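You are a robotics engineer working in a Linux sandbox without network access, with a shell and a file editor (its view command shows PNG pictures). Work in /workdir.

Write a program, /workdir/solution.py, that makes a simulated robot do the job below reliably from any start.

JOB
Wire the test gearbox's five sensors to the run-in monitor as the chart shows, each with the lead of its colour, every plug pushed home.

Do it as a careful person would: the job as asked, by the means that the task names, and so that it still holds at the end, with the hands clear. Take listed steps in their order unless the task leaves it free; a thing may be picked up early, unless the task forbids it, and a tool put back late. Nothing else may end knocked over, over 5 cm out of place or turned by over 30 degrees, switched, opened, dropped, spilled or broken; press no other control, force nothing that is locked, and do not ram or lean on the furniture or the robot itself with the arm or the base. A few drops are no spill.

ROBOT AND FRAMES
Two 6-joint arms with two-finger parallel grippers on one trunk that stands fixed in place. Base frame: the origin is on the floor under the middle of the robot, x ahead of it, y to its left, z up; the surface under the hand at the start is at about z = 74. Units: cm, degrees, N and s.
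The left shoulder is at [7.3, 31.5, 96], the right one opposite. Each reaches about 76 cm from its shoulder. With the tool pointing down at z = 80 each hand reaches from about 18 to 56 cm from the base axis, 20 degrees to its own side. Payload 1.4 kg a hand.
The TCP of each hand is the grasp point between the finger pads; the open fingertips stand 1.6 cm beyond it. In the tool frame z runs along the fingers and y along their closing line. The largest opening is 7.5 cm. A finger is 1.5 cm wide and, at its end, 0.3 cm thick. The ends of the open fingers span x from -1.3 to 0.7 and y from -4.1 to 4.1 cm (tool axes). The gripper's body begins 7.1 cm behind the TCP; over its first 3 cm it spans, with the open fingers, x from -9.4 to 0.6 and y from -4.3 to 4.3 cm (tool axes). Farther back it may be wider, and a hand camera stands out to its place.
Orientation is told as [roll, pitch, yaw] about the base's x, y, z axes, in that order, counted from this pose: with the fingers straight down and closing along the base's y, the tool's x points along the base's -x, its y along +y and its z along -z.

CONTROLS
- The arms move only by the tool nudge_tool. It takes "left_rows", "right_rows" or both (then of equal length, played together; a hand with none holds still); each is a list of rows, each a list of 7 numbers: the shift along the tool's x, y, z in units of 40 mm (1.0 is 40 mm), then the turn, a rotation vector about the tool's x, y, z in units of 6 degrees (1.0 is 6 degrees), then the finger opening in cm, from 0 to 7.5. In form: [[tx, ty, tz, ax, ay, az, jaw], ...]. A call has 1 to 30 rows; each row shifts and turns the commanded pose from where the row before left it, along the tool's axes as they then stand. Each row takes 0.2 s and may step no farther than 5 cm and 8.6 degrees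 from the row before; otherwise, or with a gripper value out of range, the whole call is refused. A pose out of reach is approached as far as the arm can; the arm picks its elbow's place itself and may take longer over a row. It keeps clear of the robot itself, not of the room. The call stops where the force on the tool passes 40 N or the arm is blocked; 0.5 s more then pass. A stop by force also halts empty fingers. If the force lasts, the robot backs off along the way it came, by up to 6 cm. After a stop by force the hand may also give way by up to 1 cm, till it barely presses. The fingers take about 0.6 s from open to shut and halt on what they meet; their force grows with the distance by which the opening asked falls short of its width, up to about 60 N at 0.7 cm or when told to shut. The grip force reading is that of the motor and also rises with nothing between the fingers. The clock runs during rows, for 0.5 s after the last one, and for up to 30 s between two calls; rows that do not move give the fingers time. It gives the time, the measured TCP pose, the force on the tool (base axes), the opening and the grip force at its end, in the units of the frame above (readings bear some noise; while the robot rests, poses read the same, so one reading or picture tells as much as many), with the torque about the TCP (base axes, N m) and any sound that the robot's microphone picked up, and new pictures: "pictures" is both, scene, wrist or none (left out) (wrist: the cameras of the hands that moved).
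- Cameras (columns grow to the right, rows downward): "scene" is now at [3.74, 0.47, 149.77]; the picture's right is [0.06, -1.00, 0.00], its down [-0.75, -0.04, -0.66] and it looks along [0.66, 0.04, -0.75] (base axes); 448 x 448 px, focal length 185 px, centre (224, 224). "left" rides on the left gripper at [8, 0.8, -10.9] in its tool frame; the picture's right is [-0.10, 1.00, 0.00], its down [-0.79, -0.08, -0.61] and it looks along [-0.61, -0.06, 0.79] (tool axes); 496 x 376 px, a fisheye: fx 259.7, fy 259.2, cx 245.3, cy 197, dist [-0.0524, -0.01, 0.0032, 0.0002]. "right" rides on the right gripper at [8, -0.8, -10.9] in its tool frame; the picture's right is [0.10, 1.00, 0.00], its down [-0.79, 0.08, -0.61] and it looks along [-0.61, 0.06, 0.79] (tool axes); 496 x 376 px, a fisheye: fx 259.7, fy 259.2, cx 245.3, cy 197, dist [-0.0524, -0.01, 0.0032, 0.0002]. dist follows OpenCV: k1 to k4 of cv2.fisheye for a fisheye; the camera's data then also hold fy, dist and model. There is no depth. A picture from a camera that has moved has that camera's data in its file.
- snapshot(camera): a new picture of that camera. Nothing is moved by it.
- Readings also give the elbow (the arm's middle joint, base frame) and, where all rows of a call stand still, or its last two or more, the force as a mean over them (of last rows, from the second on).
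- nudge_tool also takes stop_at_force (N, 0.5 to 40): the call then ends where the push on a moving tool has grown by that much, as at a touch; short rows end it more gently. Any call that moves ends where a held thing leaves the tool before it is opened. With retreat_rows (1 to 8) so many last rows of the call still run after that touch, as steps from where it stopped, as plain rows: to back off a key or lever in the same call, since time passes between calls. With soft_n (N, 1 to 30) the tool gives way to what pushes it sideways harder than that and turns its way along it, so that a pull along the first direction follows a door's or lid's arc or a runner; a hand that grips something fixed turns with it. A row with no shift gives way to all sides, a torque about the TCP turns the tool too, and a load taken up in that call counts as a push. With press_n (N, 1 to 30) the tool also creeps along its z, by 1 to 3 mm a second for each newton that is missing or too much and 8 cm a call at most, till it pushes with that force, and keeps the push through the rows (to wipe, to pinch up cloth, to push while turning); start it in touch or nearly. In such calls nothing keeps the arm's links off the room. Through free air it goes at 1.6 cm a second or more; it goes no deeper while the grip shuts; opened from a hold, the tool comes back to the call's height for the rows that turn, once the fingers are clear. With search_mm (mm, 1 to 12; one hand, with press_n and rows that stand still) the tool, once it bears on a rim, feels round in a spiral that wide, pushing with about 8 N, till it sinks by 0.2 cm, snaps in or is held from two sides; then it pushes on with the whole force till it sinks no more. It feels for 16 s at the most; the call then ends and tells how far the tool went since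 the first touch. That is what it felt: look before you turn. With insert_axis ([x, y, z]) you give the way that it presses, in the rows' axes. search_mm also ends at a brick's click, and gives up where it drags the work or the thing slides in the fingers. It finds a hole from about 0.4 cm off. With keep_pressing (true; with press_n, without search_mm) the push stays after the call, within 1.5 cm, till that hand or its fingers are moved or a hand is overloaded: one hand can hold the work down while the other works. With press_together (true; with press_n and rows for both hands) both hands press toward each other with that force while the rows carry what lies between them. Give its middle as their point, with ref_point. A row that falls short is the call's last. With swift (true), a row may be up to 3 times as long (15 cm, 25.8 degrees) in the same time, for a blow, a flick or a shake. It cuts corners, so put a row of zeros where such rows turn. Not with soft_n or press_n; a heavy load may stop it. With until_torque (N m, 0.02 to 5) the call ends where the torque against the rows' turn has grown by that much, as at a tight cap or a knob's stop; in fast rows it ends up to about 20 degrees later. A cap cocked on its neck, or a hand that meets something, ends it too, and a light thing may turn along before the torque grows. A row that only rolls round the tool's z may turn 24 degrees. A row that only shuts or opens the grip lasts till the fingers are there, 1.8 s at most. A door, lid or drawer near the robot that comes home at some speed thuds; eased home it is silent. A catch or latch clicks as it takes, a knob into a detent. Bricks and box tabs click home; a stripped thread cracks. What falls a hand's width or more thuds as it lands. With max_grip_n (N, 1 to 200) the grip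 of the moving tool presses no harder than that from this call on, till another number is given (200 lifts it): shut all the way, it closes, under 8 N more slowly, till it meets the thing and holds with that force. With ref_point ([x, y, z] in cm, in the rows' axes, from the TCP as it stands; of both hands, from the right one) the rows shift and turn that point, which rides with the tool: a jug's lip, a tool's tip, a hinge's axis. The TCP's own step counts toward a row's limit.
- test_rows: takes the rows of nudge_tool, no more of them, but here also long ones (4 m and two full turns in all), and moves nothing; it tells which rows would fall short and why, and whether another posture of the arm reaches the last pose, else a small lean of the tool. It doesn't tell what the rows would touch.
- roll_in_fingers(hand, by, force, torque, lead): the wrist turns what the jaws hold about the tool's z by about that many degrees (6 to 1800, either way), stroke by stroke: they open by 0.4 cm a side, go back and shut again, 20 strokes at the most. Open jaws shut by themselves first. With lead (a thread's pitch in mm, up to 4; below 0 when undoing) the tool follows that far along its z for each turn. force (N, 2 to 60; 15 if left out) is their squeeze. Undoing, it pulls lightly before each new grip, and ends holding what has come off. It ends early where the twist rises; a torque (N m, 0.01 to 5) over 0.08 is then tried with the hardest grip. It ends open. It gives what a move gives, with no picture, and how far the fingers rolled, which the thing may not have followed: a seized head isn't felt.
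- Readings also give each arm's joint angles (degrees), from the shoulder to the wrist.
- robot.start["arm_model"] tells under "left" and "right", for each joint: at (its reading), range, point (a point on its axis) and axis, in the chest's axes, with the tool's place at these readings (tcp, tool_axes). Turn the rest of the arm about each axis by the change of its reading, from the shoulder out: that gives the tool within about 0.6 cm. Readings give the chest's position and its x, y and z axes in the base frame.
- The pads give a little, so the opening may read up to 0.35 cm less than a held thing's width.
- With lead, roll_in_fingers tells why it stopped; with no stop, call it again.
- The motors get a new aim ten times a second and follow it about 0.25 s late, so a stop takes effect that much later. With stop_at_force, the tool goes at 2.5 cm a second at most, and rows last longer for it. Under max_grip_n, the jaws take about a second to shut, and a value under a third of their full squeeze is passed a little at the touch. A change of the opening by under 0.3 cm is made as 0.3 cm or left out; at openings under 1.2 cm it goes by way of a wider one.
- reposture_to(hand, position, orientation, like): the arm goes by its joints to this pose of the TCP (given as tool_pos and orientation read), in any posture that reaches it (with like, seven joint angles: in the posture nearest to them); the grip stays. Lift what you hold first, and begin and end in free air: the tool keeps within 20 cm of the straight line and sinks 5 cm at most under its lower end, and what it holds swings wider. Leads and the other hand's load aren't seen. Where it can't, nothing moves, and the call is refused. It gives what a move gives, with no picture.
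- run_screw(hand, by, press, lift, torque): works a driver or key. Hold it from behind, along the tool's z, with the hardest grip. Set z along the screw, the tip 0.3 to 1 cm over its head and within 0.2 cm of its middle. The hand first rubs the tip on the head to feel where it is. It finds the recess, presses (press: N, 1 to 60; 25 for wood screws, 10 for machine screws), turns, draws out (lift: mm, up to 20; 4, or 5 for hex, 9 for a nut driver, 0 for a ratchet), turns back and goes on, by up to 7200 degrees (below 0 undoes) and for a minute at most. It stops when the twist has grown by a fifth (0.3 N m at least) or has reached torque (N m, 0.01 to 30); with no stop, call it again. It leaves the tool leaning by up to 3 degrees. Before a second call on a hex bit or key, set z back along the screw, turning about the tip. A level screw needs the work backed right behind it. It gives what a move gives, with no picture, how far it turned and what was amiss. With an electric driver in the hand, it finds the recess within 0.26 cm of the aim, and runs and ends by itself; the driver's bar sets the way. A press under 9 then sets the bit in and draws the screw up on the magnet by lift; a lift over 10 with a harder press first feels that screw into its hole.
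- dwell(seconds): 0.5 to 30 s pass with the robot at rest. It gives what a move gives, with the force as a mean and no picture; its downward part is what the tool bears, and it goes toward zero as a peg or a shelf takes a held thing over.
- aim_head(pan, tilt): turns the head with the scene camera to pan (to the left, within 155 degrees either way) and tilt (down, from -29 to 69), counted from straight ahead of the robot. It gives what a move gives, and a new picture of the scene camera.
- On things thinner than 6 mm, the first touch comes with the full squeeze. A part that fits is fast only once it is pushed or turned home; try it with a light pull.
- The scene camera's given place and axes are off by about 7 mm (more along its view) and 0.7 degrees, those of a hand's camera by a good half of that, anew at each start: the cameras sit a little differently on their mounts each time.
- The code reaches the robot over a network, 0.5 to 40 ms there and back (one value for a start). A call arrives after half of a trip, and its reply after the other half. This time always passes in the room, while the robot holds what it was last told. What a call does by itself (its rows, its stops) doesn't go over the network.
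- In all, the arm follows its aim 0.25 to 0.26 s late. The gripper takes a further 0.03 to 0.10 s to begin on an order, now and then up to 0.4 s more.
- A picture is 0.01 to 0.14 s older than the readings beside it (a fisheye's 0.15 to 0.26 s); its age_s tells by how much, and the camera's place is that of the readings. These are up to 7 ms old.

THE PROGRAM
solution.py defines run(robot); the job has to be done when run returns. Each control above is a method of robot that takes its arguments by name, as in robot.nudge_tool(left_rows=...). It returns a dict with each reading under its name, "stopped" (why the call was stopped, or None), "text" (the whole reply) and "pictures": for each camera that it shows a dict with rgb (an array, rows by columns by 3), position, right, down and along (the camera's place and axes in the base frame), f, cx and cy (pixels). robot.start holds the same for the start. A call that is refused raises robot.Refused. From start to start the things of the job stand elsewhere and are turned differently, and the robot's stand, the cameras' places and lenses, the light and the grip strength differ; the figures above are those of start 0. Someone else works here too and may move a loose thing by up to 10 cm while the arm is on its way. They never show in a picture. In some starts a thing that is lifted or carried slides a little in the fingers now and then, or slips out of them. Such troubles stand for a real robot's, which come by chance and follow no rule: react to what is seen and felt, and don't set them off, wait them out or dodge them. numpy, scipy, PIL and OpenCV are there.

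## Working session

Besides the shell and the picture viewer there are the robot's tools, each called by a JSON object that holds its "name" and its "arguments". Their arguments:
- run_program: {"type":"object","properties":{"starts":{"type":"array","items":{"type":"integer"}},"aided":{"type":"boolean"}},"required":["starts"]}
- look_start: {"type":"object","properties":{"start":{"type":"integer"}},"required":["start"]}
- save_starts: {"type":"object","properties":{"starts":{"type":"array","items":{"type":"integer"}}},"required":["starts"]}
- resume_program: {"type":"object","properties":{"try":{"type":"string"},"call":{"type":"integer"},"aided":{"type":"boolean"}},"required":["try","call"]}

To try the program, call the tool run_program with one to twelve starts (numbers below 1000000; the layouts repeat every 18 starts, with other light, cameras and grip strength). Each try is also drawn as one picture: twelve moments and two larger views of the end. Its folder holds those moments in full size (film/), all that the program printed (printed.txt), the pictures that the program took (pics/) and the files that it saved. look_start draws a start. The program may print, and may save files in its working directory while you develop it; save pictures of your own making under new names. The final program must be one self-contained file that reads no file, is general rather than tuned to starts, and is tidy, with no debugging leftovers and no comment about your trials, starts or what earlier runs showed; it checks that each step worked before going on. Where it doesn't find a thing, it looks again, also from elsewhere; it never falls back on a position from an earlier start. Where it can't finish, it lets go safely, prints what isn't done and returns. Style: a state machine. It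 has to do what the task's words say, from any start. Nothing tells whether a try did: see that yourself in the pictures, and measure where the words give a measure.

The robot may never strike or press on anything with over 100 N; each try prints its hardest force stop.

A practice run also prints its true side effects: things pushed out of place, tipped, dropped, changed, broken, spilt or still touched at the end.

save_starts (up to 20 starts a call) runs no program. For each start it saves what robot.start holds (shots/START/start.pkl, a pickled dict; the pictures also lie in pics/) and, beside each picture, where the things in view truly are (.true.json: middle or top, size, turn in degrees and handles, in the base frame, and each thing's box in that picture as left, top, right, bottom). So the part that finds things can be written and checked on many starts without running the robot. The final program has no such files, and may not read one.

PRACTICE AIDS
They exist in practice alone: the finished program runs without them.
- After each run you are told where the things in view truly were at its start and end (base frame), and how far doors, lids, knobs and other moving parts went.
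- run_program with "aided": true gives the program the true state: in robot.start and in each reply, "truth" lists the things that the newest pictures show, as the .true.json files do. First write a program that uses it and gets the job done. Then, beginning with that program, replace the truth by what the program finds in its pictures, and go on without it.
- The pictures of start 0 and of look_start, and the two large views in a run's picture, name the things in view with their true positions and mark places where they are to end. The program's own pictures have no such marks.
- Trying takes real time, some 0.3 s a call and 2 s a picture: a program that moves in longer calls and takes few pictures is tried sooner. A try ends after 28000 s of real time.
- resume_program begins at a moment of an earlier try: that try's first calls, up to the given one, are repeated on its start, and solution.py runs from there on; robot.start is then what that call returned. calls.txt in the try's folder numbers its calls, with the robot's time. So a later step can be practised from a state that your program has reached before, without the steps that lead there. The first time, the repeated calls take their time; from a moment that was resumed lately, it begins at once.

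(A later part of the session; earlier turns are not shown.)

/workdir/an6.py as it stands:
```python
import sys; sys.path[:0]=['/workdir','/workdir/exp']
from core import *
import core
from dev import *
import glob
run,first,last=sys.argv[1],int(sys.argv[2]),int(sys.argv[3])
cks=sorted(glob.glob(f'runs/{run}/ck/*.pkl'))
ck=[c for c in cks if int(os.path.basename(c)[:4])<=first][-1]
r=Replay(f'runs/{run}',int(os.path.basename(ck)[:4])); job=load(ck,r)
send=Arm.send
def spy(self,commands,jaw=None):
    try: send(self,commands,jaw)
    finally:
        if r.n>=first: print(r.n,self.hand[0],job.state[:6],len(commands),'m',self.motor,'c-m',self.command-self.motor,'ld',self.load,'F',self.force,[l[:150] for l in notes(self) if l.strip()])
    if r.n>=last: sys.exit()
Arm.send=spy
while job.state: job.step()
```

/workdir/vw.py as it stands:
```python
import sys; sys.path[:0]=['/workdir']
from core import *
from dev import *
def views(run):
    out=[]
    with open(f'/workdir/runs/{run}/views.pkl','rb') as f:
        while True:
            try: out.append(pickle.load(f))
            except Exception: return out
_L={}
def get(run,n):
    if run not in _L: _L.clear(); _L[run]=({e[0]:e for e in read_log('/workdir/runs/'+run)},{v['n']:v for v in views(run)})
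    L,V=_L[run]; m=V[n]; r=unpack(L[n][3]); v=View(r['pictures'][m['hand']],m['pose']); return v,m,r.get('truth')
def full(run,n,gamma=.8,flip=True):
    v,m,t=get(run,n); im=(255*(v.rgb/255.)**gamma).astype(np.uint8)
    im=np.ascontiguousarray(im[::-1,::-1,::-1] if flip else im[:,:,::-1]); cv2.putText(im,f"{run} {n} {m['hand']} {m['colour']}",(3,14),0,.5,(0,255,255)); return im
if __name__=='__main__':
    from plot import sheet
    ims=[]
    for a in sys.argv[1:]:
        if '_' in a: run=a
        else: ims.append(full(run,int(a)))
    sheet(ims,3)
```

```bash
cd /workdir && cat src/e_bench.py
```

```text
# ---------------------------------------------------------------- what lies where, and where the hand fits

GRIP_TILT = 45.0
YAW_RANGE = 100.0
LEAD_SPAN = 53.0


def outline_points(corners, count=5):
    pairs = np.array(list(itertools.combinations(np.asarray(corners, float), 2)))
    shares = np.linspace(0, 1, count)[:, None, None]
    return (pairs[:, 0] * shares + pairs[:, 1] * (1 - shares)).reshape(-1, 3)


HAND_POINTS = np.vstack([
    outline_points([*box_points([0.5, -2.2, 1.55], [0.6, 2.2, 1.55]), *box_points([-9.4, -4.3, -7.1], [0.6, 4.3, -7.1])]),
    outline_points(box_points([-9.4, -5.0, -10.1], [0.6, 5.0, -7.1])),
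    outline_points(box_points([-7.8, -3.5, -22.0], [-0.8, 3.5, -10.1])),
    box_points([6.7, -2.1, -12.2], [9.3, 2.1, -9.6])])


def grip_pose(plug, forward, mismatch=0.0):
    """The tool's pose on a lying plug, with the pin away from the hand (forward) or toward it."""
    droop = np.clip(-np.degrees(np.arcsin(plug[2, 0])), -8.0, 14.0) if forward else 0.0
    place = level_pose(plug[:3, 3], heading_of(plug) + mismatch + (0.0 if forward else 180.0))
    return nudged(place, [0, 0, 0, 0, droop, 0]) @ tool_pose([-1.0 if forward else -0.2, 0, 1.0], GRIP_TILT)


def between_fingers(tool, plug):
    """A plug's pose in the tool frame once the fingers have squared it."""
    local = inverse(tool) @ plug
    axis = local[:3, 0] * [1, 0, 1] / np.hypot(local[0, 0], local[2, 0])
    return frame(local[:3, 3] * [1, 0, 1], np.c_[axis, [0, 1, 0], np.cross(axis, [0, 1, 0])])


def hover_pose(grip):
    return shifted(grip, np.array([0, 0, 7.0]) + 2.0 * np.r_[grip[:2, 0], 0])


def hang_pose(arm, place, forward, lower=0.0):
    """The tool's pose when the far plug of the lead that it holds dangles over `place`, or `lower` cm below that."""
    height = (70.0 if forward else 63.0) - lower
    tilt = np.interp(height, [25.0, 45.0, 63.0, 71.0], [45.0, 68.0, 100.0, 118.0])
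    offset = rot([0, 0, arm.bearing(place)]) @ [1.5 if forward else -6.0, 0, 0]
    return arm.facing([place[0] + offset[0], place[1] + offset[1], BENCH_Z + height], tilt)


HELD_FORWARD = inverse(grip_pose(np.eye(4), True))


class Bench:
    """The loose plugs as last seen, the filled sockets, and a map of the leads on the bench."""

    CELL = 0.5

    def __init__(self, calibration):
        self.calibration = calibration
        self.loose = {colour: [] for colour in COLOURS}
        self.filled = {}
        width, height = ((BENCH_HIGH - BENCH_LOW) / self.CELL).astype(int)
        self.cells = grid([*BENCH_LOW, 0.4], [self.CELL, 0, 0], [0, self.CELL, 0], width, height)
        self.leads = {colour: np.zeros((height, width), np.float32) for colour in COLOURS}

    @property
    def stand(self):
        return self.calibration.stand()

    def local(self, point):
        return apply(inverse(self.stand), point)

    def empty_sockets(self):
        return [socket for socket in range(10) if socket not in self.filled]

    def seated_pose(self, socket, depth=0.0, roll=0.0):
        """A plug in line with a socket, `depth` cm beyond home."""
        return self.stand @ frame([depth - PLUG_COLLAR, SOCKET_Y[socket], SOCKET_HEIGHT], rot([roll, 0, 0]))

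    def solids(self):
        plugs = [box_points([-4.5, SOCKET_Y[socket] - 0.9, 4.1], [0, SOCKET_Y[socket] + 0.9, 5.9])
                 for socket in self.filled]
        return [MONITOR, SENSOR_ROW, GEARBOX, *plugs]

    def clearance(self, tool):
        """The distance between the hand and the nearest solid thing."""
        points = apply(inverse(self.stand) @ tool, HAND_POINTS)
        return min(np.maximum(box.min(0) - points, points - box.max(0)).max(1).min() for box in [WALL, *self.solids()])

    def note(self, sight, colours):
        """Take in what a view shows of the leads; gives the loose plugs of these colours that it shows."""
        for box in self.solids():
            sight.hide(apply(self.stand, box))
        points = apply(self.stand, self.cells)
        rays = points - sight.view.pose[:3, 3]
        distance = np.linalg.norm(rays, axis=-1)
        near = (distance < 42.0) & (-rays[..., 2] > 0.45 * distance)
        for colour in COLOURS:
            own, shown = sight.from_above(points, colour)
            self.leads[colour] = np.where(near & (shown > 0.8), own, self.leads[colour])
        return {colour: [pose for fit, _, pose in sight.plugs(colour, self.stand) if fit > 0.58][:2]
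                for colour in colours}

    def clutter(self, colour, pose, along, across):
        """The area (square cm) of other leads within a soft-edged patch round a pose."""
        others = sum(self.leads[other] for other in COLOURS if other != colour)
        local = apply(inverse(pose) @ self.stand, self.cells[others > 0.05])
        weight = np.exp(-(local[:, 0] / along) ** 4 - (local[:, 1] / across) ** 2)
        return (weight * others[others > 0.05]).sum() * self.CELL ** 2

    def plan_grip(self, arm, plug, forward, most=24.0, bend=17.0):
        """How far the tool is to be turned against a plug to take it; None if it cannot be taken so."""
        for mismatch in sorted(np.arange(-most, most + 1, 6.0), key=abs):
            grip = grip_pose(plug, forward, mismatch)
            if abs(wrap(heading_of(grip) + 180.0 - arm.bearing(grip[:3, 3]))) > YAW_RANGE:
                continue
            poses = grip, hover_pose(grip)
            if min(map(self.clearance, poses)) > 0.3 and arm.reaches(*poses, bend=bend):
                return mismatch
        return None

    def plan_roll(self, arm, socket):
        """How far a plug is to be rolled for the arm to push it into a socket; None if it is out of reach."""
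        for roll in -arm.side * np.array([0.0, 10.0, 20.0, 30.0]):
            if arm.reaches(*[self.seated_pose(socket, depth, roll) @ inverse(HELD_FORWARD) for depth in (1.5, -7.0)],
                           margin=4.0, bend=19.0):
                return roll
        return None

    def spots(self, colour):
        """Places for a loose plug whose lead runs along the stand's front, each with a cost for what is in the way."""
        others = [plug[:3, 3] + along * plug[:3, 0] for other in COLOURS if other != colour
                  for plug in self.loose[other] for along in (0.0, 2.5)] + [np.zeros(3)]
        for x, y, way in itertools.product((-12.5, -10.0, -7.0, -3.0, 1.0, 5.0), np.arange(-48.0, 57.0, 2.0), (1.0, -1.0)):
            beside = y > 44.0 + max(x, 0.0) if way > 0 else y < -34.0 - max(x, 0.0)
            if x > -10.0 and not beside:
                continue
            spot = self.stand @ level_pose([x, y, PLUG_HALF[2]], np.degrees(np.arctan2(22.0 * way, x + 13.0)))
            cost = 0.15 * self.clutter(colour, spot @ frame([-1.0, 0, 0]), 7.0, 4.5)
            cost += 0.8 * np.exp(-np.sum((apply(inverse(spot), others) / [6.5, 4.5, 9.0]) ** 2, axis=1)).sum()
            cost += 0.3 * (x < -11.0) + max(0.0, spot[1, 3] - 53.0, -45.0 - spot[1, 3]) / 3.0
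            cost += sum(3.0 * np.exp(-((way * (y - SOCKET_Y[socket]) + 5.0) / 13.0) ** 4) for socket in self.filled)
            yield cost, spot, way

    def slack(self, spot, way, y):
        """The lead that is left over between a spot and a place before the stand; below zero where there is none."""
        x, spot_y = self.local(spot[:3, 3])[:2]
        span = way * (spot_y - y)
        return LEAD_SPAN - span - 0.4 * max(0.0, x + 6.0) if span > 10.0 else -1.0

    @staticmethod
    def swing_cost(taker, plug, slack):
        """The more slack its lead has, the more a plug may swing out of the range in which it can be taken."""
        spare = YAW_RANGE + 8.0 - abs(wrap(heading_of(plug) - taker.bearing(plug[:3, 3])))
        return 2.0 * ((14.0 + 2.0 * slack) / max(spare, 1.0)) ** 2

    def plan_laying(self, colour, carrier, errands):
        """Where to lay a dangling plug.

        Each errand names an arm that could take it from there, and the socket that the carrier goes on
        to, or None.  Gives the cost, the plug's pose and the socket; None if there is no such place.
        """
        options = []
        for (cost, spot, way), (taker, socket) in itertools.product(self.spots(colour), errands):
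            if socket is not None:
                slack = self.slack(spot, way, SOCKET_Y[socket])
            else:
                end = self.local([0, carrier.side * (-16.0 if way == carrier.side else 46.0), 0])[1]
                slack = max(0.0, self.slack(spot, way, end)) if way * (self.local(spot[:3, 3])[1] - end) > 10.0 else -1.0
            if slack >= 0.0:
                options.append((cost + self.swing_cost(taker, spot, slack), spot, socket, taker))
        for cost, spot, socket, taker in sorted(options, key=lambda option: option[0])[:200]:
            if (carrier.reaches(hang_pose(carrier, apply(spot, [4.0, 0, 0]), socket is not None))
                    and all(self.plan_grip(taker, shifted(spot, offset), True, 6.0, 50.0) is not None
                            for offset in ([2.0, 0, 0], 5.0 * spot[:3, 0]))):
                return cost, spot, socket
        return None

    def plan_placing(self, colour, carrier, forward, takers, socket):
        """Where to set down by hand the free plug of a lead that is seated in `socket`; None if there is no place."""
        options = []
        for cost, spot, way in self.spots(colour):
            slack = self.slack(spot, way, SOCKET_Y[socket])
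            for turn, taker in itertools.product(np.arange(-45.0, 46.0, 7.5) if slack >= 0.0 else [], takers):
                plug = spot @ frame(axes=rot([0, 0, turn]))
                if abs(wrap(heading_of(plug) + 180.0 * (not forward) - carrier.bearing(plug[:3, 3]))) < YAW_RANGE:
                    swing = self.swing_cost(taker, spot, slack) + self.swing_cost(taker, plug, slack)
                    options.append((cost + (turn / 45.0) ** 2 + swing / 2.0, plug, taker))
        for _, plug, taker in sorted(options, key=lambda option: option[0])[:300]:
            if (self.plan_grip(carrier, plug, forward, 0.0) is not None
                    and self.plan_grip(taker, plug, True, 12.0, 40.0) is not None):
                return plug
        return None
```

```bash
cd /workdir && cat src/g_job.py
```

```text
# ---------------------------------------------------------------- the job

MOUTH = PLUG_COLLAR - PLUG_TIP
PATIENCE = 14
PECKS = ((0.0, 0.0), (0.0, 0.25), (0.0, -0.25), (0.25, 0.0), (-0.25, 0.0), (0.0, 0.5), (0.0, -0.5))


def spread(*deviations):
    return np.diag(np.square(deviations))


class Job:
    """A state machine: each state is a method that does one step, checks it and names the next state."""

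    def __init__(self, robot):
        self.robot = robot
        self.calibration = Calibration()
        self.arms = [Arm(robot, hand, self.calibration) for hand in HANDS]
        self.bench = Bench(self.calibration)
        self.chart = {}
        self.efforts = dict.fromkeys((*COLOURS, None), 0)
        self.tried = []
        self.colour = None
        self.socket = None
        self.placings = 0
        self.pushes = 0
        self.inspections = 0
        self.state = "read_chart"

    def step(self):
        try:
            self.state = getattr(self, self.state)()
        except (Setback, self.robot.Refused) as trouble:
            print(f"{self.colour or 'setting up'}, {self.state}: {trouble}")
            self.efforts[self.colour] += 1
            self.state = "recover"

    def log(self, *words):
        pass

    # -- helpers

    def use(self, arm):
        """Make this arm the working one, with the other out of its way."""
        if arm is not self.arm:
            self.rest()
        self.arm = arm

    def travel(self, goal, jaw=None, step=4.0):
        """Take the hand to a pose by the lowest way that keeps clear of everything."""
        arm, clearance = self.arm, self.bench.clearance
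        tool = arm.tool()
        least = min(1.5, clearance(tool) - 0.3, clearance(goal) - 0.3)
        for height, back in ((10.0, 0.0), (10.0, 5.0), (16.0, 2.0), (24.0, 0.0), (24.0, 8.0), (7.0, 2.0)):
            vias = [shifted(pose, [-back, 0, max(0.0, BENCH_Z + height - pose[2, 3])]) for pose in (tool, goal)]
            vias = [via for via, end in zip(vias, (tool, goal)) if separation(via, end)[0] > 1.0 and arm.reaches(via)]
            path = arm.route([*vias, goal], step)
            if all(clearance(arm.chain.forward(angles)) > least for angles in path):
                return arm.follow(path, jaw)
        raise Setback("no clear way for the hand")

    def rest(self):
        self.travel(self.arm.facing([27.0, self.arm.side * 44.0, BENCH_Z + 22.0], 20.0))

    def survey(self, x, y, colours):
        """Look down at a stretch of the bench; gives the plugs of these colours that are seen."""
        arm, place = self.arm, apply(self.bench.stand, [x, y, 17.0])
        for pose in (tool_pose(place, 10.0), tool_pose(place, 20.0), arm.facing(place, 30.0), arm.facing(place, 40.0)):
            if arm.reaches(pose, bend=30.0) and self.bench.clearance(pose) > 0.5:
                self.travel(pose, jaw=1.5)
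                found = self.bench.note(Sight(arm.look()), colours)
                self.log("survey", y, found)
                return found
        return {colour: [] for colour in colours}

    def merge(self, colour, plugs):
        old = [p for p in self.bench.loose[colour] if all(separation(p, q)[0] > 2.6 for q in plugs)]
        self.bench.loose[colour] = (plugs + old)[:2]

    def open_sockets(self, colour):
        return [socket for socket in self.chart[colour] if socket not in self.bench.filled]

    def seated_socket(self):
        return next(socket for socket in self.chart[self.colour] if socket in self.bench.filled)

    def wirers(self, sockets):
        """The arms that reach all of these sockets."""
        return [arm for arm in self.arms if all(self.bench.plan_roll(arm, socket) is not None for socket in sockets)]

    def errands(self, colour, carrier):
        """For a lead with both ends loose: who could take the second plug, with the socket for the first."""
        first, second = self.chart[colour]
        return [(taker, socket) for socket, other in ((first, second), (second, first))
                for taker in self.wirers([other]) if carrier in self.wirers([socket])]

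    def nearest_wirer(self, socket):
        return min(self.wirers([socket]), key=lambda arm: -arm.side * (SOCKET_Y[socket] - 4.0))

    def failures(self, plug, arm, forward):
        """How often taking this plug in this way has come to nothing."""
        return sum(separation(plug, old)[0] < 3.0 for old, *way in self.tried if way == [arm, forward])

    def depth(self):
        """How far the held plug is beyond home."""
        return (inverse(self.bench.seated_pose(self.socket)) @ self.arm.tool() @ self.held)[0, 3]

    def in_line(self, depth, twist=0.0):
        """The tool's pose with the held plug in line with its socket."""
        return shifted(self.bench.seated_pose(self.socket, depth, self.roll + twist), self.offset) @ inverse(self.held)

    def press(self, depths, forces, twists=None):
        """Go through these depths in line with the socket, pushing with these forces."""
        arm, path, loads = self.arm, [], []
        angles, axis = arm.angles(), self.bench.stand[:3, 0]
        for depth, force, twist in zip(depths, forces, twists or [0.0] * len(forces)):
            angles = arm.chain.solve(self.in_line(depth, twist), angles, exact=False)
            path.append(angles)
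            loads.append(arm.strain(angles, self.held[:3, 3], force * axis))
        arm.follow(path, loads=loads)

    def look_at_held(self):
        """Correct the calibration by the open holes, and see how the plug sits in the fingers."""
        arm = self.arm
        view = arm.look()
        holes = register(arm, view, 1.0, 1, self.bench.empty_sockets())
        tool = arm.tool()
        plug, _, share = trace_plug(Sight(view), self.colour, tool @ self.held, spread(0.4, 0.06, 0.3, 0.7, 7.0, 0.7))
        change = inverse(tool @ self.held) @ plug
        if share > 0.45:
            self.held = inverse(tool) @ plug
        self.log("held", holes, arm.width, share, change[:3, 3], rotvec(change[:3, :3])[1], tool @ self.held @ frame([1.6, 0, 0]))
        return share > 0.45

    def look_at_socket(self, socket):
        """How far beyond home the plug in a socket is, seen from above; None if there is no such plug."""
        arm, bench = self.arm, self.bench
        view = arm.look()
        holes = register(arm, view, 1.0, 1, bench.empty_sockets())
        plug, _, share = trace_plug(Sight(view), bench.filled[socket], bench.seated_pose(socket, -0.6, self.roll / 2),
                                    spread(0.8, 0.12, 0.06, 15.0, 1.0, 1.0))
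        depth = (inverse(bench.seated_pose(socket)) @ plug)[0, 3]
        self.log("seat", socket, holes, depth, share)
        return depth if share > 0.5 else None

    def over_socket(self, socket):
        return shifted(self.bench.seated_pose(socket, 0.0, self.roll) @ inverse(HELD_FORWARD), [-2.0, 0, 8.0])

    def grip_seated(self):
        """Take hold of the plug in the current socket."""
        self.use(self.nearest_wirer(self.socket))
        arm = self.arm
        self.roll, self.offset, self.held = self.bench.plan_roll(arm, self.socket), np.zeros(3), HELD_FORWARD
        self.forward = self.ready = True
        self.travel(self.over_socket(self.socket), jaw=3.2)
        depth = self.look_at_socket(self.socket)
        if depth is None:
            del self.bench.filled[self.socket]
            raise Setback("the plug is not in its socket")
        grip = self.in_line(depth)
        arm.move(shifted(grip, [-0.3, 0, 2.5]), grip, step=1.5)
        arm.settle(grip, slack=(0.15, 0.1, 0.1), lean=1.2, tries=3)
        self.held = between_fingers(arm.tool(), self.bench.seated_pose(self.socket, depth))
        if not arm.shut():
            arm.release()
            raise Setback("the fingers did not get the plug")

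    def set_down(self, y, yaw):
        """Set the held plug down in front of the stand, as near to this y and yaw as there is room."""
        arm = self.arm
        y = arm.side * np.clip(arm.side * y, -16.0, 48.0)
        for shift, share in itertools.product((0.0, 6.0, 12.0), (1.0, 0.7, 0.4, 0.0)):
            place = np.array([self.bench.stand[0, 3] - 11.0, y + shift * np.sign(arm.side * 25.0 - y), BENCH_Z + 3.5])
            pose = arm.facing(place, GRIP_TILT, share * np.clip(wrap(yaw - arm.bearing(place)), -70.0, 70.0))
            if arm.reaches(pose, hover_pose(pose), bend=30.0) and self.bench.clearance(pose) > 0.5:
                self.travel(pose, step=3.0)
                arm.release(4.0)
                self.bench.loose[self.colour][1:] = [pose]
                self.log("set down")
                return
        raise Setback("no place to set the plug down")

    # -- states

    def read_chart(self):
        self.chart = {"yellow": (0, 7), "red": (1, 6), "blue": (2, 8), "green": (3, 5), "white": (4, 9)}
        self.calibration.values[-3:] = [48.5, 0, 0]
        for arm in self.arms:
            arm.take_over(tool_pose([33.0, arm.side * 38.0, 93.0], 20.0))
        return "calibrate"

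    def calibrate(self):
        for arm in self.arms:
            self.arm, seen = arm, 0
            for x, y, z, tilt, yaw in ((38, 16, 87, 55, 0), (40, 2, 84, 55, 0), (38, 20, 88, 55, -40),
                                       (36, 8, 88, 50, 20), (40, 26, 84, 55, 0)):
                arm.move(tool_pose([x, arm.side * y, z], tilt, arm.side * yaw))
                least = 7 if not seen and arm is self.arms[0] else 3
                seen += bool(register(arm, arm.look(), 1.0 if seen else 4.5, least))
            for y in (22.0, 12.0, 30.0):
                arm.move(tool_pose([34.0, arm.side * y, 84.0]))
                if register_fingers(arm, arm.look()):
                    break
            self.log("calibrated", arm.hand, seen, y, self.calibration.values[-3:])
            for y in ((34.0, 52.0) if arm.side > 0 else (-24.0, -42.0)):
                for colour, plugs in self.survey(-14.0, y, COLOURS).items():
                    self.merge(colour, plugs)
            self.rest()
        return "choose_lead"

    def choose_lead(self):
        """Next comes a lead that has to change hands, else the one with the best place to lay it out."""
        options = []
        for colour in COLOURS:
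            sockets, plugs = self.open_sockets(colour), self.bench.loose[colour]
            if sockets and self.efforts[colour] < PATIENCE:
                arm = min(self.wirers(sockets), key=lambda arm: -arm.side * sum(plug[1, 3] for plug in plugs))
                plan = self.bench.plan_laying(colour, arm, self.errands(colour, arm))
                passes = bool(plugs) and plugs[0][1, 3] * arm.side < -10.0
                options.append(((plan[0] if plan else 50.0) - 100.0 * passes + 20.0 * (not plugs)
                                + 200.0 * (self.efforts[colour] >= PATIENCE // 2), colour))
        if not options:
            return "inspect"
        self.colour, self.placings = min(options)[1], 0
        self.log("lead", self.colour, options)
        return "find_plug"

    def find_plug(self):
        """Look for the lead's loose plugs, first where they should be, and choose one and a grip for it."""
        colour, bench = self.colour, self.bench
        sockets = self.open_sockets(colour)
        if not sockets or self.efforts[colour] >= PATIENCE:
            return "choose_lead"
        wirers = self.wirers(sockets)
        expected = [plug[:3, 3] for plug in bench.loose[colour]]
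        likely = [bench.local(place)[1] for place in expected] or [SOCKET_Y[sockets[0]]]
        places = [(-14.0, np.clip(y + 5.0 * np.sign(20.0 - abs(y)) * np.sign(y), -44.0, 52.0)) for y in likely]
        places += sorted([(-14.0, y) for y in np.arange(-44.0, 53.0, 16.0)] + [(0.0, y) for y in (46.0, 56.0, -36.0, -46.0)],
                         key=lambda place: abs(place[1] - likely[0]) + 1.5 * place[0])
        bench.loose[colour], options = [], []
        for index, (x, y) in enumerate(places):
            self.use(self.arm if y * self.arm.side > -14.0 else self.arms[self.arm.side > 0])
            self.merge(colour, self.survey(x, y, [colour])[colour])
            options = []
            for plug, arm, forward in itertools.product(bench.loose[colour], self.arms, (True, False)):
                mismatch = bench.plan_grip(arm, plug, forward, bend=32.0)
                if mismatch is not None:
                    cost = abs(mismatch) / 12.0 + bench.clutter(colour, plug, 2.5, 2.0) + 2.0 * (arm is not self.arm)
                    cost += max(0.0, 3.0 - bench.clearance(grip_pose(plug, forward, mismatch))) / 2.0
                    cost += 10.0 * (not forward) + 20.0 * (arm not in wirers) + 6.0 * self.failures(plug, arm, forward)
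                    options.append((cost, plug, arm, forward))
            settled = options and (min(option[0] for option in options) < 18.0 or index + 1 >= len(likely))
            if settled or len(bench.loose[colour]) >= len(sockets) and len(sockets) == 1:
                break
        if options:
            _, self.plug, arm, self.forward = min(options, key=lambda option: option[0])
            self.ready = self.forward and arm in wirers
            others = [plug[:3, 3] for plug in bench.loose[colour] if plug is not self.plug]
            others += sorted(expected, key=lambda place: -np.linalg.norm(place - self.plug[:3, 3]))
            self.partner = (others + [self.plug[:3, 3]])[0]
            if len(sockets) == 2 or self.ready or self.placings < 2:
                self.use(arm)
                return "take_plug"
        if len(sockets) == 1:
            self.socket = self.seated_socket()
            self.efforts[colour] += 1
            return "unplug"
        self.efforts[colour] += PATIENCE // 2
        return "choose_lead"

    def take_plug(self):
        """Look at the plug from above and from between the fingers, and grip it."""
        arm, colour, plug, forward = self.arm, self.colour, self.plug, self.forward
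        self.bench.loose[colour] = [plug, frame(self.partner)][:len(self.open_sockets(colour))]
        jaw = (3.2, 2.3, 3.8)[self.failures(plug, arm, forward) % 3]
        self.tried.append((plug, arm, forward))

        def plan():
            mismatch = self.bench.plan_grip(arm, plug, forward, 30.0)
            if mismatch is None:
                raise Setback("the plug cannot be gripped as it lies")
            return mismatch

        for _ in range(3):
            mismatch = plan()
            self.travel(hover_pose(grip_pose(plug, forward, mismatch)), jaw=jaw + 0.03 * abs(mismatch))
            sight = Sight(arm.look())
            fit, _, seen = sight.plug_near(colour, plug[:3, 3], heading_of(plug) + np.arange(-24, 25, 12), 2.5)
            self.log("hover", seen, fit, mismatch, forward, arm.hand)
            distance, angle = separation(seen, plug)
            if fit < 0.42 or angle > 90.0:
                raise Setback("the plug does not lie as it was seen")
            plug = seen
            if distance < 1.5 and angle < 15.0:
                break
        ray = np.r_[apply(inverse(plug), sight.view.pose[:3, 3]), 0, 0, 0]
        doubt = spread(0.4, 0.3, 0.3, 4.0, 6.0, 5.0) + np.outer(ray, ray) / (ray @ ray)
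        plug, doubt, share = trace_plug(sight, colour, plug, doubt)
        self.log("above", plug, np.degrees(np.arcsin(-plug[2, 0])), share)
        mismatch = plan()
        grip = grip_pose(plug, forward, mismatch)
        arm.move(shifted(grip, [0, 0, 3.0]), shifted(grip, [0, 0, 0.9]), step=1.5)
        closer, _, share = trace_plug(Sight(arm.look()), colour, plug, doubt + spread(0.15, 0.15, 0.15, 1.0, 1.0, 1.0))
        self.log("low", closer, np.degrees(np.arcsin(-closer[2, 0])), share)
        if share > 0.35:
            plug = closer
        grip = grip_pose(plug, forward, mismatch)
        arm.move(grip)
        arm.settle(grip, slack=(0.2, 0.2, 0.12), lean=2.5, tries=2)
        self.held = between_fingers(arm.tool(), plug)
        self.log("gripping", arm.tool()[:3, 3] - grip[:3, 3], arm.force)
        if not arm.shut():
            width = arm.width
            arm.release(jaw)
            raise Setback(f"the fingers shut to {width} cm, so not on the plug alone")
        self.log("gripped", arm.width, forward, self.ready)
        self.tried.pop()
        self.aims = 0
        if len(self.open_sockets(colour)) == 2:
            return "lay_out"
        self.socket = self.open_sockets(colour)[0]
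        return "aim" if self.ready else "put_down"

    def lay_out(self):
        """Lift the lead till its other plug dangles, and lay that where it can be gripped forward."""
        arm, colour, forward, bench = self.arm, self.colour, self.forward, self.bench
        if self.ready:
            errands = self.errands(colour, arm)
        else:
            errands = [(taker, None) for taker in self.wirers(self.chart[colour])]
            self.efforts[colour] += 1
        plan = bench.plan_laying(colour, arm, errands)
        if plan is None:
            raise Setback("no place to lay the lead out")
        _, spot, self.socket = plan
        self.log("spot", spot, self.socket, plan[0])
        tool = arm.tool()
        over = np.array([np.clip(self.partner[0], 39.0, 46.0), arm.side * np.clip(arm.side * self.partner[1], 2.0, 54.0), 0])
        while not arm.reaches(hang_pose(arm, over, forward)):
            over += 0.2 * (np.array([40.0, arm.side * 30.0, 0]) - over)
        between = (over + tool[:3, 3]) / 2
        bench.loose[colour] = [frame(over), spot]
        bench.leads[colour][:] = 0.0
        self.travel(arm.facing([*between[:2], BENCH_Z + 36.0], 55.0))
        arm.move(hang_pose(arm, over, forward))
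        self.log("hung")
        bench.loose[colour].reverse()
        arm.move(hang_pose(arm, apply(spot, [4.0, 0, 0]), forward), step=2.0)
        self.log("over spot")
        arm.move(*[hang_pose(arm, apply(spot, [-along, 0, 0]), forward, lower)
                   for along, lower in ((-3.0, 4.0), (2.0, 9.0), (9.0, 15.0), (21.0, 27.0))], step=2.5)
        self.log("laid")
        self.placings = 0
        if self.ready:
            del bench.loose[colour][1:]
            return "aim"
        way = np.sign(spot[1, 0])
        self.set_down(spot[1, 3] - way * (LEAD_SPAN + 1.0), way * 90.0 + 180.0 * (forward))
        return "find_plug"

    def put_down(self):
        """Set the held plug down so that it can be gripped afresh."""
        arm, colour = self.arm, self.colour
        self.placings += 1
        self.efforts[colour] += 1
        sockets, plug = self.open_sockets(colour), None
        if len(sockets) == 1:
            plug = self.bench.plan_placing(colour, arm, self.forward, self.wirers(sockets), self.seated_socket())
        self.log("placing", plug)
        if plug is None:
            self.set_down(arm.tool()[1, 3], 0.0)
            return "find_plug"
        pose = shifted(grip_pose(plug, self.forward), [0, 0, 0.5])
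        self.travel(hover_pose(pose), step=3.0)
        arm.move(pose, step=2.0)
        arm.release(3.4)
        self.bench.loose[colour] = [plug]
        self.log("set down")
        return "find_plug"

    def aim(self):
        """Bring the pin before its socket, and see the hole and how the plug sits in the fingers."""
        arm, bench = self.arm, self.bench
        self.aims += 1
        if self.aims > 3:
            raise Setback("the pin does not find its hole")
        self.roll, self.offset, self.misses, self.pushes = bench.plan_roll(arm, self.socket), np.zeros(3), 0, 0
        pose = bench.seated_pose(self.socket, -7.0, self.roll) @ frame([0, 0, -1.6]) @ inverse(HELD_FORWARD)
        if self.aims == 1:
            self.travel(pose, step=3.0)
        else:
            arm.move(pose, step=2.0)
        self.look_at_held()
        if separation(self.held, HELD_FORWARD)[1] > 20.0 or not arm.reaches(self.in_line(0.0), self.in_line(MOUTH - 1.0)):
            raise Setback("the plug sits askew in the fingers")
        return "enter"

    def enter(self):
        """Feel the pin into its hole."""
        arm = self.arm
        self.offset = np.array([0, *PECKS[self.misses]]) * (1.0 if self.aims % 2 else -1.0)
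        pose, tip = self.in_line(MOUTH - 0.7), apply(self.held, [PLUG_TIP, 0, 0])
        arm.move(pose, step=1.5)
        arm.settle(pose, tip, slack=(0.3, 0.07, 0.07), lean=1.5)
        self.log("before", apply(arm.tool(), tip) - apply(pose, tip))
        self.press(MOUTH + np.linspace(-0.3, 1.3, 6), [0, 1, 3, 5, 7, 8])
        self.log("entered", self.depth() - MOUTH, apply(arm.tool(), tip) - apply(pose, tip), arm.force)
        if self.depth() > MOUTH + 0.75:
            self.look_at_held()
            plug = inverse(self.bench.seated_pose(self.socket)) @ arm.tool() @ self.held
            stray = apply(plug, [PLUG_COLLAR - plug[0, 3], 0, 0])[1:]
            self.log("check", self.depth() - MOUTH, stray, rotvec(plug[:3, :3]))
            if self.depth() > MOUTH + 0.6 and np.linalg.norm(stray) < 0.55:
                return "push"
            self.misses = len(PECKS)
        self.press([MOUTH, MOUTH - 0.5, MOUTH - 1.0], [3, 0, 0])
        self.misses += 1
        return "enter" if self.misses < len(PECKS) else "aim"

    def push(self):
        """Twist and push the plug home, let go and see that it is there."""
        arm, bench, socket = self.arm, self.bench, self.socket
        force = min(22.0 + 3.0 * self.pushes, 30.0)
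        self.pushes += 1
        self.offset = np.zeros(3)
        rows = np.arange(18)
        try:
            self.press(np.interp(rows, [0, 7], [self.depth(), 0.1]), np.interp(rows, [0, 7, 14, 17], [9.0, force, force, 0.0]),
                       [0, 3, 6, 0, -6, -6, 0, 6, 6, 0, -6, -6, 0, 4, 0, 0, 0, 0])
        except Setback as trouble:
            print(f"{self.colour}, push: {trouble}")
        self.log("pushed", self.depth(), arm.force)
        arm.release()
        bench.filled[socket] = self.colour
        arm.move(shifted(arm.tool(), [-0.5, 0, 2.5]), self.over_socket(socket), step=2.0)
        if arm.astray:
            arm.take_over(arm.reading)
        depth = self.look_at_socket(socket)
        self.log("released", depth)
        if depth is None:
            del bench.filled[socket]
            bench.loose[self.colour].insert(0, bench.seated_pose(socket))
            raise Setback("the plug is not in its socket")
        if depth < -0.2 - 0.05 * (self.pushes > 1) and self.pushes < 4:
            return "push_again"
        if not self.open_sockets(self.colour):
            bench.loose[self.colour] = []
        return "find_plug"

    def push_again(self):
        self.grip_seated()
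        return "push"

    def unplug(self):
        """Draw the seated plug out again, to lay the lead out anew."""
        self.grip_seated()
        rows = np.arange(12)
        self.press(np.interp(rows, [0, 11], [0.0, MOUTH - 2.0]), np.interp(rows, [0, 3, 6], [-5.0, -15.0, 0.0]))
        self.log("unplugged", self.depth())
        del self.bench.filled[self.socket]
        self.partner = ([plug[:3, 3] for plug in self.bench.loose[self.colour]] + [self.arm.tool()[:3, 3]])[0]
        self.aims = 0
        return "lay_out"

    def recover(self):
        """After a setback: get the hand clear and its command in step, and take up the lead again."""
        arm = self.arm
        if self.efforts[self.colour] > 2 * PATIENCE or self.colour is None:
            return None
        if not arm.holding:
            arm.release(3.4)
        tool = arm.tool()
        back = 4.0 if arm.holding and self.bench.local(tool[:3, 3])[0] > -9.0 else 1.0
        poses = [shifted(tool, [-back, 0, 0.5]), shifted(tool, [-back, 0, max(0.5, BENCH_Z + 11.0 - tool[2, 3])])]
        if arm.reaches(*poses):
            arm.move(*poses[not arm.holding:], step=3.0)
        if arm.astray:
            arm.take_over(arm.reading)
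        return "put_down" if arm.holding else "find_plug"

    def inspect(self):
        self.rest()
        return None
```

```bash
cd /workdir && cat exp/drive.py exp/dev.py exp/an6.py exp/an10.py exp/vw.py; ls exp; ls runs
```

```text
from core import *
import core
from dev import *
def fmt(o):
    if isinstance(o,np.ndarray) and o.shape==(4,4): return f'<{o[0,3]:.1f},{o[1,3]:.1f},{o[2,3]:.2f},{heading_of(o):.0f}>'
    if isinstance(o,dict): return '{'+' '.join(f'{k}:{fmt(v)}' for k,v in o.items() if not(isinstance(v,list) and not v))+'}'
    if isinstance(o,(list,tuple)): return '['+','.join(fmt(v) for v in o)+']'
    if isinstance(o,(float,np.floating)): return f'{o:.2f}'
    return str(o)
FILM=os.path.exists('/workdir/FILM')
LOG=[None,None,None]
def log(self,*w):
    r=self.robot; s=f'{r.n} '+' '.join(fmt(x) for x in w)
    if FILM and w[0] in('laid','set down'): r.snapshot(camera='scene')
    if r.truth and self.colour and w[0] in ('laid','set down','seat','held','low'):
        s+='  T '+' '.join(f"{t['centre']}/{t['yaw']-90:.0f}/{t.get('tilt')}" for t in plugs(r,self.colour))
    print(s,file=LOG[0],flush=True)
Job.log=log
look=Arm.look
def spy(self):
    v=look(self); j=LOG[2]
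    try: stand=j.bench.stand
    except Exception: stand=None
    pickle.dump(dict(n=self.robot.n,hand=self.hand,pose=v.pose,tool=self.tool(),stand=stand,state=j.state,colour=j.colour,filled=dict(j.bench.filled),held=getattr(j,'held',None),socket=j.socket,caller=sys._getframe(1).f_code.co_name),LOG[1]); LOG[1].flush()
    return v
Arm.look=spy
def drive(robot,ck=None,until=None,limit=1500,setup=None):
    import builtins,traceback
    cv2.setNumThreads(1)
    LOG[0]=open('dev.txt','w'); LOG[1]=open('views.pkl','wb')
    def both(*a,**k):
        builtins.print(r.n,*[str(x)[:110] for x in a],**k); builtins.print(r.n,'!!',*a,file=LOG[0],flush=True)
    core.print=both
    if ck: r=Tap(robot,int(os.path.basename(ck)[:4])); job=load('/workdir/runs/'+ck,r)
    else: r=Tap(robot); job=Job(r)
    LOG[2]=job
    if setup: setup(job)
    t0=time.time()
    while job.state and not (until and until(job)) and r.n<limit and not os.path.exists('/workdir/STOP'):
        for a in job.arms: a.reply={k:v for k,v in a.reply.items() if k not in('pictures','truth')}
        save(r,job,job.state)
        try: job.step()
        except Exception:
            both(traceback.format_exc()[-100:]); builtins.print(traceback.format_exc(),file=LOG[0],flush=True); break
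    both('END',job.state,len(job.bench.filled),job.efforts,r.n,'calls',int(time.time()-t0),'s',int(time.process_time()),'cpu')
__pycache__
drive.py
e1.py
e10.py
e11.py
e12.py
e13.py
e14.py
e15.py
e2.py
e3.py
e4.py
e5.py
e6.py
e7.py
e8.py
e9.py
prim.py
002_start1
003_start0
004_start0
005_start0
006_start0
006_start12
006_start4
007_start0
008_start0
009_start0
010_start0
011_start0
012_start0
013_start0
014_start0
015_start0
016_start0
017_start0
018_start0
019_start0
019_start2
020_start2
021_start0
022_start0
023_start0
024_start0
024_start1
024_start2
024_start3
025_start0
026_start0cat: exp/dev.py: No such file or directory
cat: exp/an6.py: No such file or directory
cat: exp/an10.py: No such file or directory
cat: exp/vw.py: No such file or directory
```

```bash
cd /workdir && ls; cat dev.py an6.py an10.py vw.py plot.py
```

```text
__pycache__
an1.py
an10.py
an11.py
an2.py
an3.py
an4.py
an5.py
an6.py
an7.py
an8.py
an9.py
ba1.py
ba2.py
ba3.py
ba4.py
ba5.py
base.py
build.sh
chk1.py
col1.py
core.py
crop.py
data
dev.py
ef.py
exp
film.py
harvest.py
mont.py
pics
plot.py
reach2.py
reach3.py
runs
shots
show.py
solution.py
src
src_draft1
src_draft2
start0
t1.py
t2.py
t3.py
t4.py
top.py
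tp1.py
v
v1.py
v2.py
v3.py
v4.py
v5.py
vw.py
zoom.py
"""Development harness: logs calls, saves checkpoints."""
import pickle, copyreg, io, os, cv2, numpy as np, time, sys
np.set_printoptions(precision=2,suppress=True,linewidth=200)
def pack(r):
    if not isinstance(r,dict) or not r.get('pictures'): return r
    r=dict(r); r['pictures']={k:dict(p,rgb=cv2.imencode('.png',p['rgb'])[1].tobytes()) for k,p in r['pictures'].items()}
    return r
def unpack(r):
    if not isinstance(r,dict) or not r.get('pictures'): return r
    r=dict(r); r['pictures']={k:dict(p,rgb=cv2.imdecode(np.frombuffer(p['rgb'],np.uint8),1)) for k,p in r['pictures'].items()}
    return r
class Tap:
    def __init__(self,robot,n=0):
        self._r=robot; self.n=n; self.start=robot.start; self.Refused=robot.Refused; self.truth=robot.start.get('truth')
        self._f=open('log.pkl','wb'); pickle.dump((n,'start',{},pack(robot.start)),self._f)
    def __getattr__(self,name):
        if name.startswith('_'): raise AttributeError(name)
        f=getattr(self._r,name)
        def call(**kw):
            self.n+=1
            try: r=f(**kw)
            except self.Refused as e:
                pickle.dump((self.n,name,kw,str(e)),self._f); self._f.flush(); raise
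            if r.get('truth'): self.truth=r['truth']
            pickle.dump((self.n,name,kw,pack(r)),self._f); self._f.flush()
            return r
        return call
class Refused(Exception): pass
class Replay:
    """Feeds logged replies."""
    Refused=Refused
    def __init__(self,folder,n=0):
        self.log={e[0]:e for e in read_log(folder)}; self.n=n; self.start=unpack(self.log[min(self.log)][3]); self.truth=None
    def __getattr__(self,name):
        if name.startswith('_'): raise AttributeError(name)
        def call(**kw):
            self.n+=1
            if self.n not in self.log: raise EOFError
            n,nm,k,r=self.log[self.n]
            if nm!=name: raise EOFError(f'call {n}: logged {nm}, asked {name}')
            if isinstance(r,str): raise Refused(r)
            if r.get('truth'): self.truth=r['truth']
            return unpack(r)
        return call
def read_log(folder):
    out=[]
    with open(os.path.join(folder,'log.pkl'),'rb') as f:
        while True:
            try: out.append(pickle.load(f))
            except Exception: return out
class _P(pickle.Pickler):
    def persistent_id(self,o): return 'robot' if isinstance(o,(Tap,Replay)) else None
def save(tap,state,name=''):
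    os.makedirs('ck',exist_ok=True)
    with open(f'ck/{tap.n:04d}{"_"+name if name else ""}.pkl','wb') as f: _P(f).dump(state)
def load(path,tap):
    class U(pickle.Unpickler):
        def persistent_load(self,p): return tap
    return U(open(path,'rb')).load()
def plugs(tap,colour):
    out=[]
    for t in tap.truth or []:
        if t['name']==colour+' plug': out.append(t)
    return out
def show(tag,a,goal=None):
    t=a.tool(); s=f'{a.robot.n} {tag} pos {t[:3,3]} w {a.width} F {a.force}'
    from core import rotvec
    if goal is not None: s+=f' err {t[:3,3]-goal[:3,3]} {rotvec(t[:3,:3]@goal[:3,:3].T)}'
    print(s)
def tr(tap,colour): print('   ',[(t['centre'],t['yaw']-90,t.get('tilt')) for t in plugs(tap,colour)])
def notes(a): return [l for l in a.reply['text'].split('\n') if not l.startswith(('left','right','time','chest','head','stops so'))]
import sys; sys.path[:0]=['/workdir','/workdir/exp']
from core import *
import core
from dev import *
import glob
run,first,last=sys.argv[1],int(sys.argv[2]),int(sys.argv[3])
cks=sorted(glob.glob(f'runs/{run}/ck/*.pkl'))
ck=[c for c in cks if int(os.path.basename(c)[:4])<=first][-1]
r=Replay(f'runs/{run}',int(os.path.basename(ck)[:4])); job=load(ck,r)
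send=Arm.send
def spy(self,commands,jaw=None):
    try: send(self,commands,jaw)
    finally:
        if r.n>=first: print(r.n,self.hand[0],job.state[:6],len(commands),'m',self.motor,'c-m',self.command-self.motor,'ld',self.load,'F',self.force,[l[:150] for l in notes(self) if l.strip()])
    if r.n>=last: sys.exit()
Arm.send=spy
while job.state: job.step()
import sys; sys.path[:0]=['/workdir']
from core import *
from dev import *
from plot import *
from scipy.optimize import least_squares as ls
D=pickle.load(open('data/fr.pkl','rb'))
breaks={0:[559,666,775],1:[181,216,327,709,745,757,788,848],2:[657,672,686],3:[]}
ANG=[]; rows=[]; segs={}
for d in D:
    if len(d['q'])<4 or np.linalg.norm(d['F'])>9: continue
    seg=segs.setdefault((d['s'],d['h'],sum(d['n']>b for b in breaks[d['s']]) ),len(segs))
    p=d['pts']; com=[(p[1]+p[2])/2,(p[2]+p[3])/2,(p[3]+p[4])/2,p[5],(d['tool'][:3,3]+p[5])/2]; mass=[1.2,1.0,.4,.4,.7]
    t=d['tool'][:3,3]
    J=np.vstack([np.radians(np.cross(d['ax'],t-p)).T,d['ax'].T])
    # world twist about (42,0,80) -> tool twist
    r=t-[42,0,80]; A=np.eye(6); A[:3,3:]=-np.radians(np.array([[0,-r[2],r[1]],[r[2],0,-r[0]],[-r[1],r[0],0]]))
    M=np.linalg.solve(J,A)
    for j in range(6):
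        q=d['q'][:,j]; last=q[-3]-q[-4]; tot=d['m'][j]-d['m0'][j]; steps=np.diff(q[:-2])
        if abs(tot)<0.3 or np.sign(last)!=np.sign(tot) or (np.sign(steps[-4:])!=np.sign(tot)).any(): continue
        first=[0,0,1,2,3,4][j]
        g=sum(m*np.cross(c-p[j],[0,0,-9.8])@d['ax'][j]/100 for c,m in list(zip(com,mass))[first:])
        rows.append((seg,j,np.sign(tot),g,q[-1]-d['m'][j],min(abs(last),abs(tot)),d['s'],*M[j])); ANG.append((d['m'][j],d['h']=='left',d['mj'][j]-d['m'][j]))
R=np.array(rows); seg,j,sg,g,y,v,s=R[:,:7].T; seg=seg.astype(int); j=j.astype(int); M=R[:,7:]
def model(x):
    f=x[:30].reshape(6,5); T=x[30:].reshape(-1,6)
    return sg*(f[j,0]+f[j,1]*np.abs(g)+f[j,3]*np.minimum(v,5))+f[j,2]*g+f[j,4]+(M*T[seg]).sum(1)
x=ls(lambda x:np.r_[(model(x)-y)/.2,x[30:]/1.0,x[:30]/2],np.zeros(30+6*len(segs)),loss='soft_l1').x
print('f0 f1|g| g v bias'); print(x[:30].reshape(6,5).round(3))
for k,i in segs.items(): print(k,(seg==i).sum(),x[30+6*i:36+6*i])
e=y-model(x)
print([1.48*np.median(np.abs(e[j==k])).round(3) for k in range(6)])
sheet([scatter(v[j==k]*sg[j==k],e[j==k],s[j==k],xr=(-8,8),yr=(-1.5,1.5),title=str(k)) for k in range(6)],3)
ANG=np.array(ANG); k0=(s==0)&(ANG[:,1]==1)
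sheet([scatter(ANG[k0&(j==k),0],e[k0&(j==k)],sg[k0&(j==k)]+1,yr=(-1.5,1.5),title=str(k),W=760,H=300) for k in range(6)],2)
print([ANG[j==k,2].std().round(2) for k in range(6)],[ANG[j==k,2].mean().round(2) for k in range(6)])
for st in range(3):
  for k in range(6):
    kk=(s==st)&(ANG[:,1]==1)&(j==k); a=np.radians(ANG[kk,0]); w=np.arange(1,200,.5); ee=np.clip(e[kk],-.8,.8)
    sp=np.abs(np.exp(1j*w[:,None]*a)@ee)*2/kk.sum(); sp2=np.abs(np.exp(1j*w[:,None]*a)@(ee*sg[kk]))*2/kk.sum()
    print(st,k,kk.sum(),w[sp.argmax()],sp.max().round(2),'|',w[sp2.argmax()],sp2.max().round(2))
import sys; sys.path[:0]=['/workdir']
from core import *
from dev import *
def views(run):
    out=[]
    with open(f'/workdir/runs/{run}/views.pkl','rb') as f:
        while True:
            try: out.append(pickle.load(f))
            except Exception: return out
_L={}
def get(run,n):
    if run not in _L: _L.clear(); _L[run]=({e[0]:e for e in read_log('/workdir/runs/'+run)},{v['n']:v for v in views(run)})
    L,V=_L[run]; m=V[n]; r=unpack(L[n][3]); v=View(r['pictures'][m['hand']],m['pose']); return v,m,r.get('truth')
def full(run,n,gamma=.8,flip=True):
    v,m,t=get(run,n); im=(255*(v.rgb/255.)**gamma).astype(np.uint8)
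    im=np.ascontiguousarray(im[::-1,::-1,::-1] if flip else im[:,:,::-1]); cv2.putText(im,f"{run} {n} {m['hand']} {m['colour']}",(3,14),0,.5,(0,255,255)); return im
if __name__=='__main__':
    from plot import sheet
    ims=[]
    for a in sys.argv[1:]:
        if '_' in a: run=a
        else: ims.append(full(run,int(a)))
    sheet(ims,3)
import cv2,numpy as np
PAL=[(180,119,31),(14,127,255),(44,160,44),(40,39,214),(189,103,148),(75,86,140),(194,119,227),(127,127,127),(34,189,188),(207,190,23)]
def scatter(x,y,c=None,mk=None,xr=None,yr=None,title='',W=500,H=420):
    x,y=np.asarray(x,float),np.asarray(y,float); im=np.full((H,W,3),255,np.uint8)
    xr=xr or (x.min(),x.max()); yr=yr or (y.min(),y.max())
    P=lambda a,b:(int(35+(a-xr[0])/(xr[1]-xr[0]+1e-9)*(W-45)),int(H-20-(b-yr[0])/(yr[1]-yr[0]+1e-9)*(H-40)))
    def ticks(r):
        s=10**np.floor(np.log10((r[1]-r[0]+1e-9)/4)); s*=[k for k in (1,2,5,10) if (r[1]-r[0])/(s*k)<=12][0]
        return np.arange(np.ceil(r[0]/s),np.floor(r[1]/s)+1)*s
    for t in ticks(xr): cv2.line(im,P(t,yr[0]),P(t,yr[1]),(225,225,225)); cv2.putText(im,f'{t:g}',(P(t,0)[0]-8,H-5),0,.35,(0,0,0))
    for t in ticks(yr): cv2.line(im,P(xr[0],t),P(xr[1],t),(225,225,225)); cv2.putText(im,f'{t:.3g}',(1,P(0,t)[1]+3),0,.35,(0,0,0))
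    for i in range(len(x)):
        col=PAL[int(c[i])%10] if c is not None else PAL[0]
        cv2.circle(im,P(x[i],y[i]),2,col,-1 if mk is None or mk[i]>0 else 1,cv2.LINE_AA)
    cv2.putText(im,title,(40,14),0,.5,(0,0,0)); return im
def sheet(ims,cols,name='v/m.png'):
    ims=list(ims)
    while len(ims)%cols: ims.append(0*ims[0])
    cv2.imwrite(name,np.vstack([np.hstack(ims[i:i+cols]) for i in range(0,len(ims),cols)]))
```

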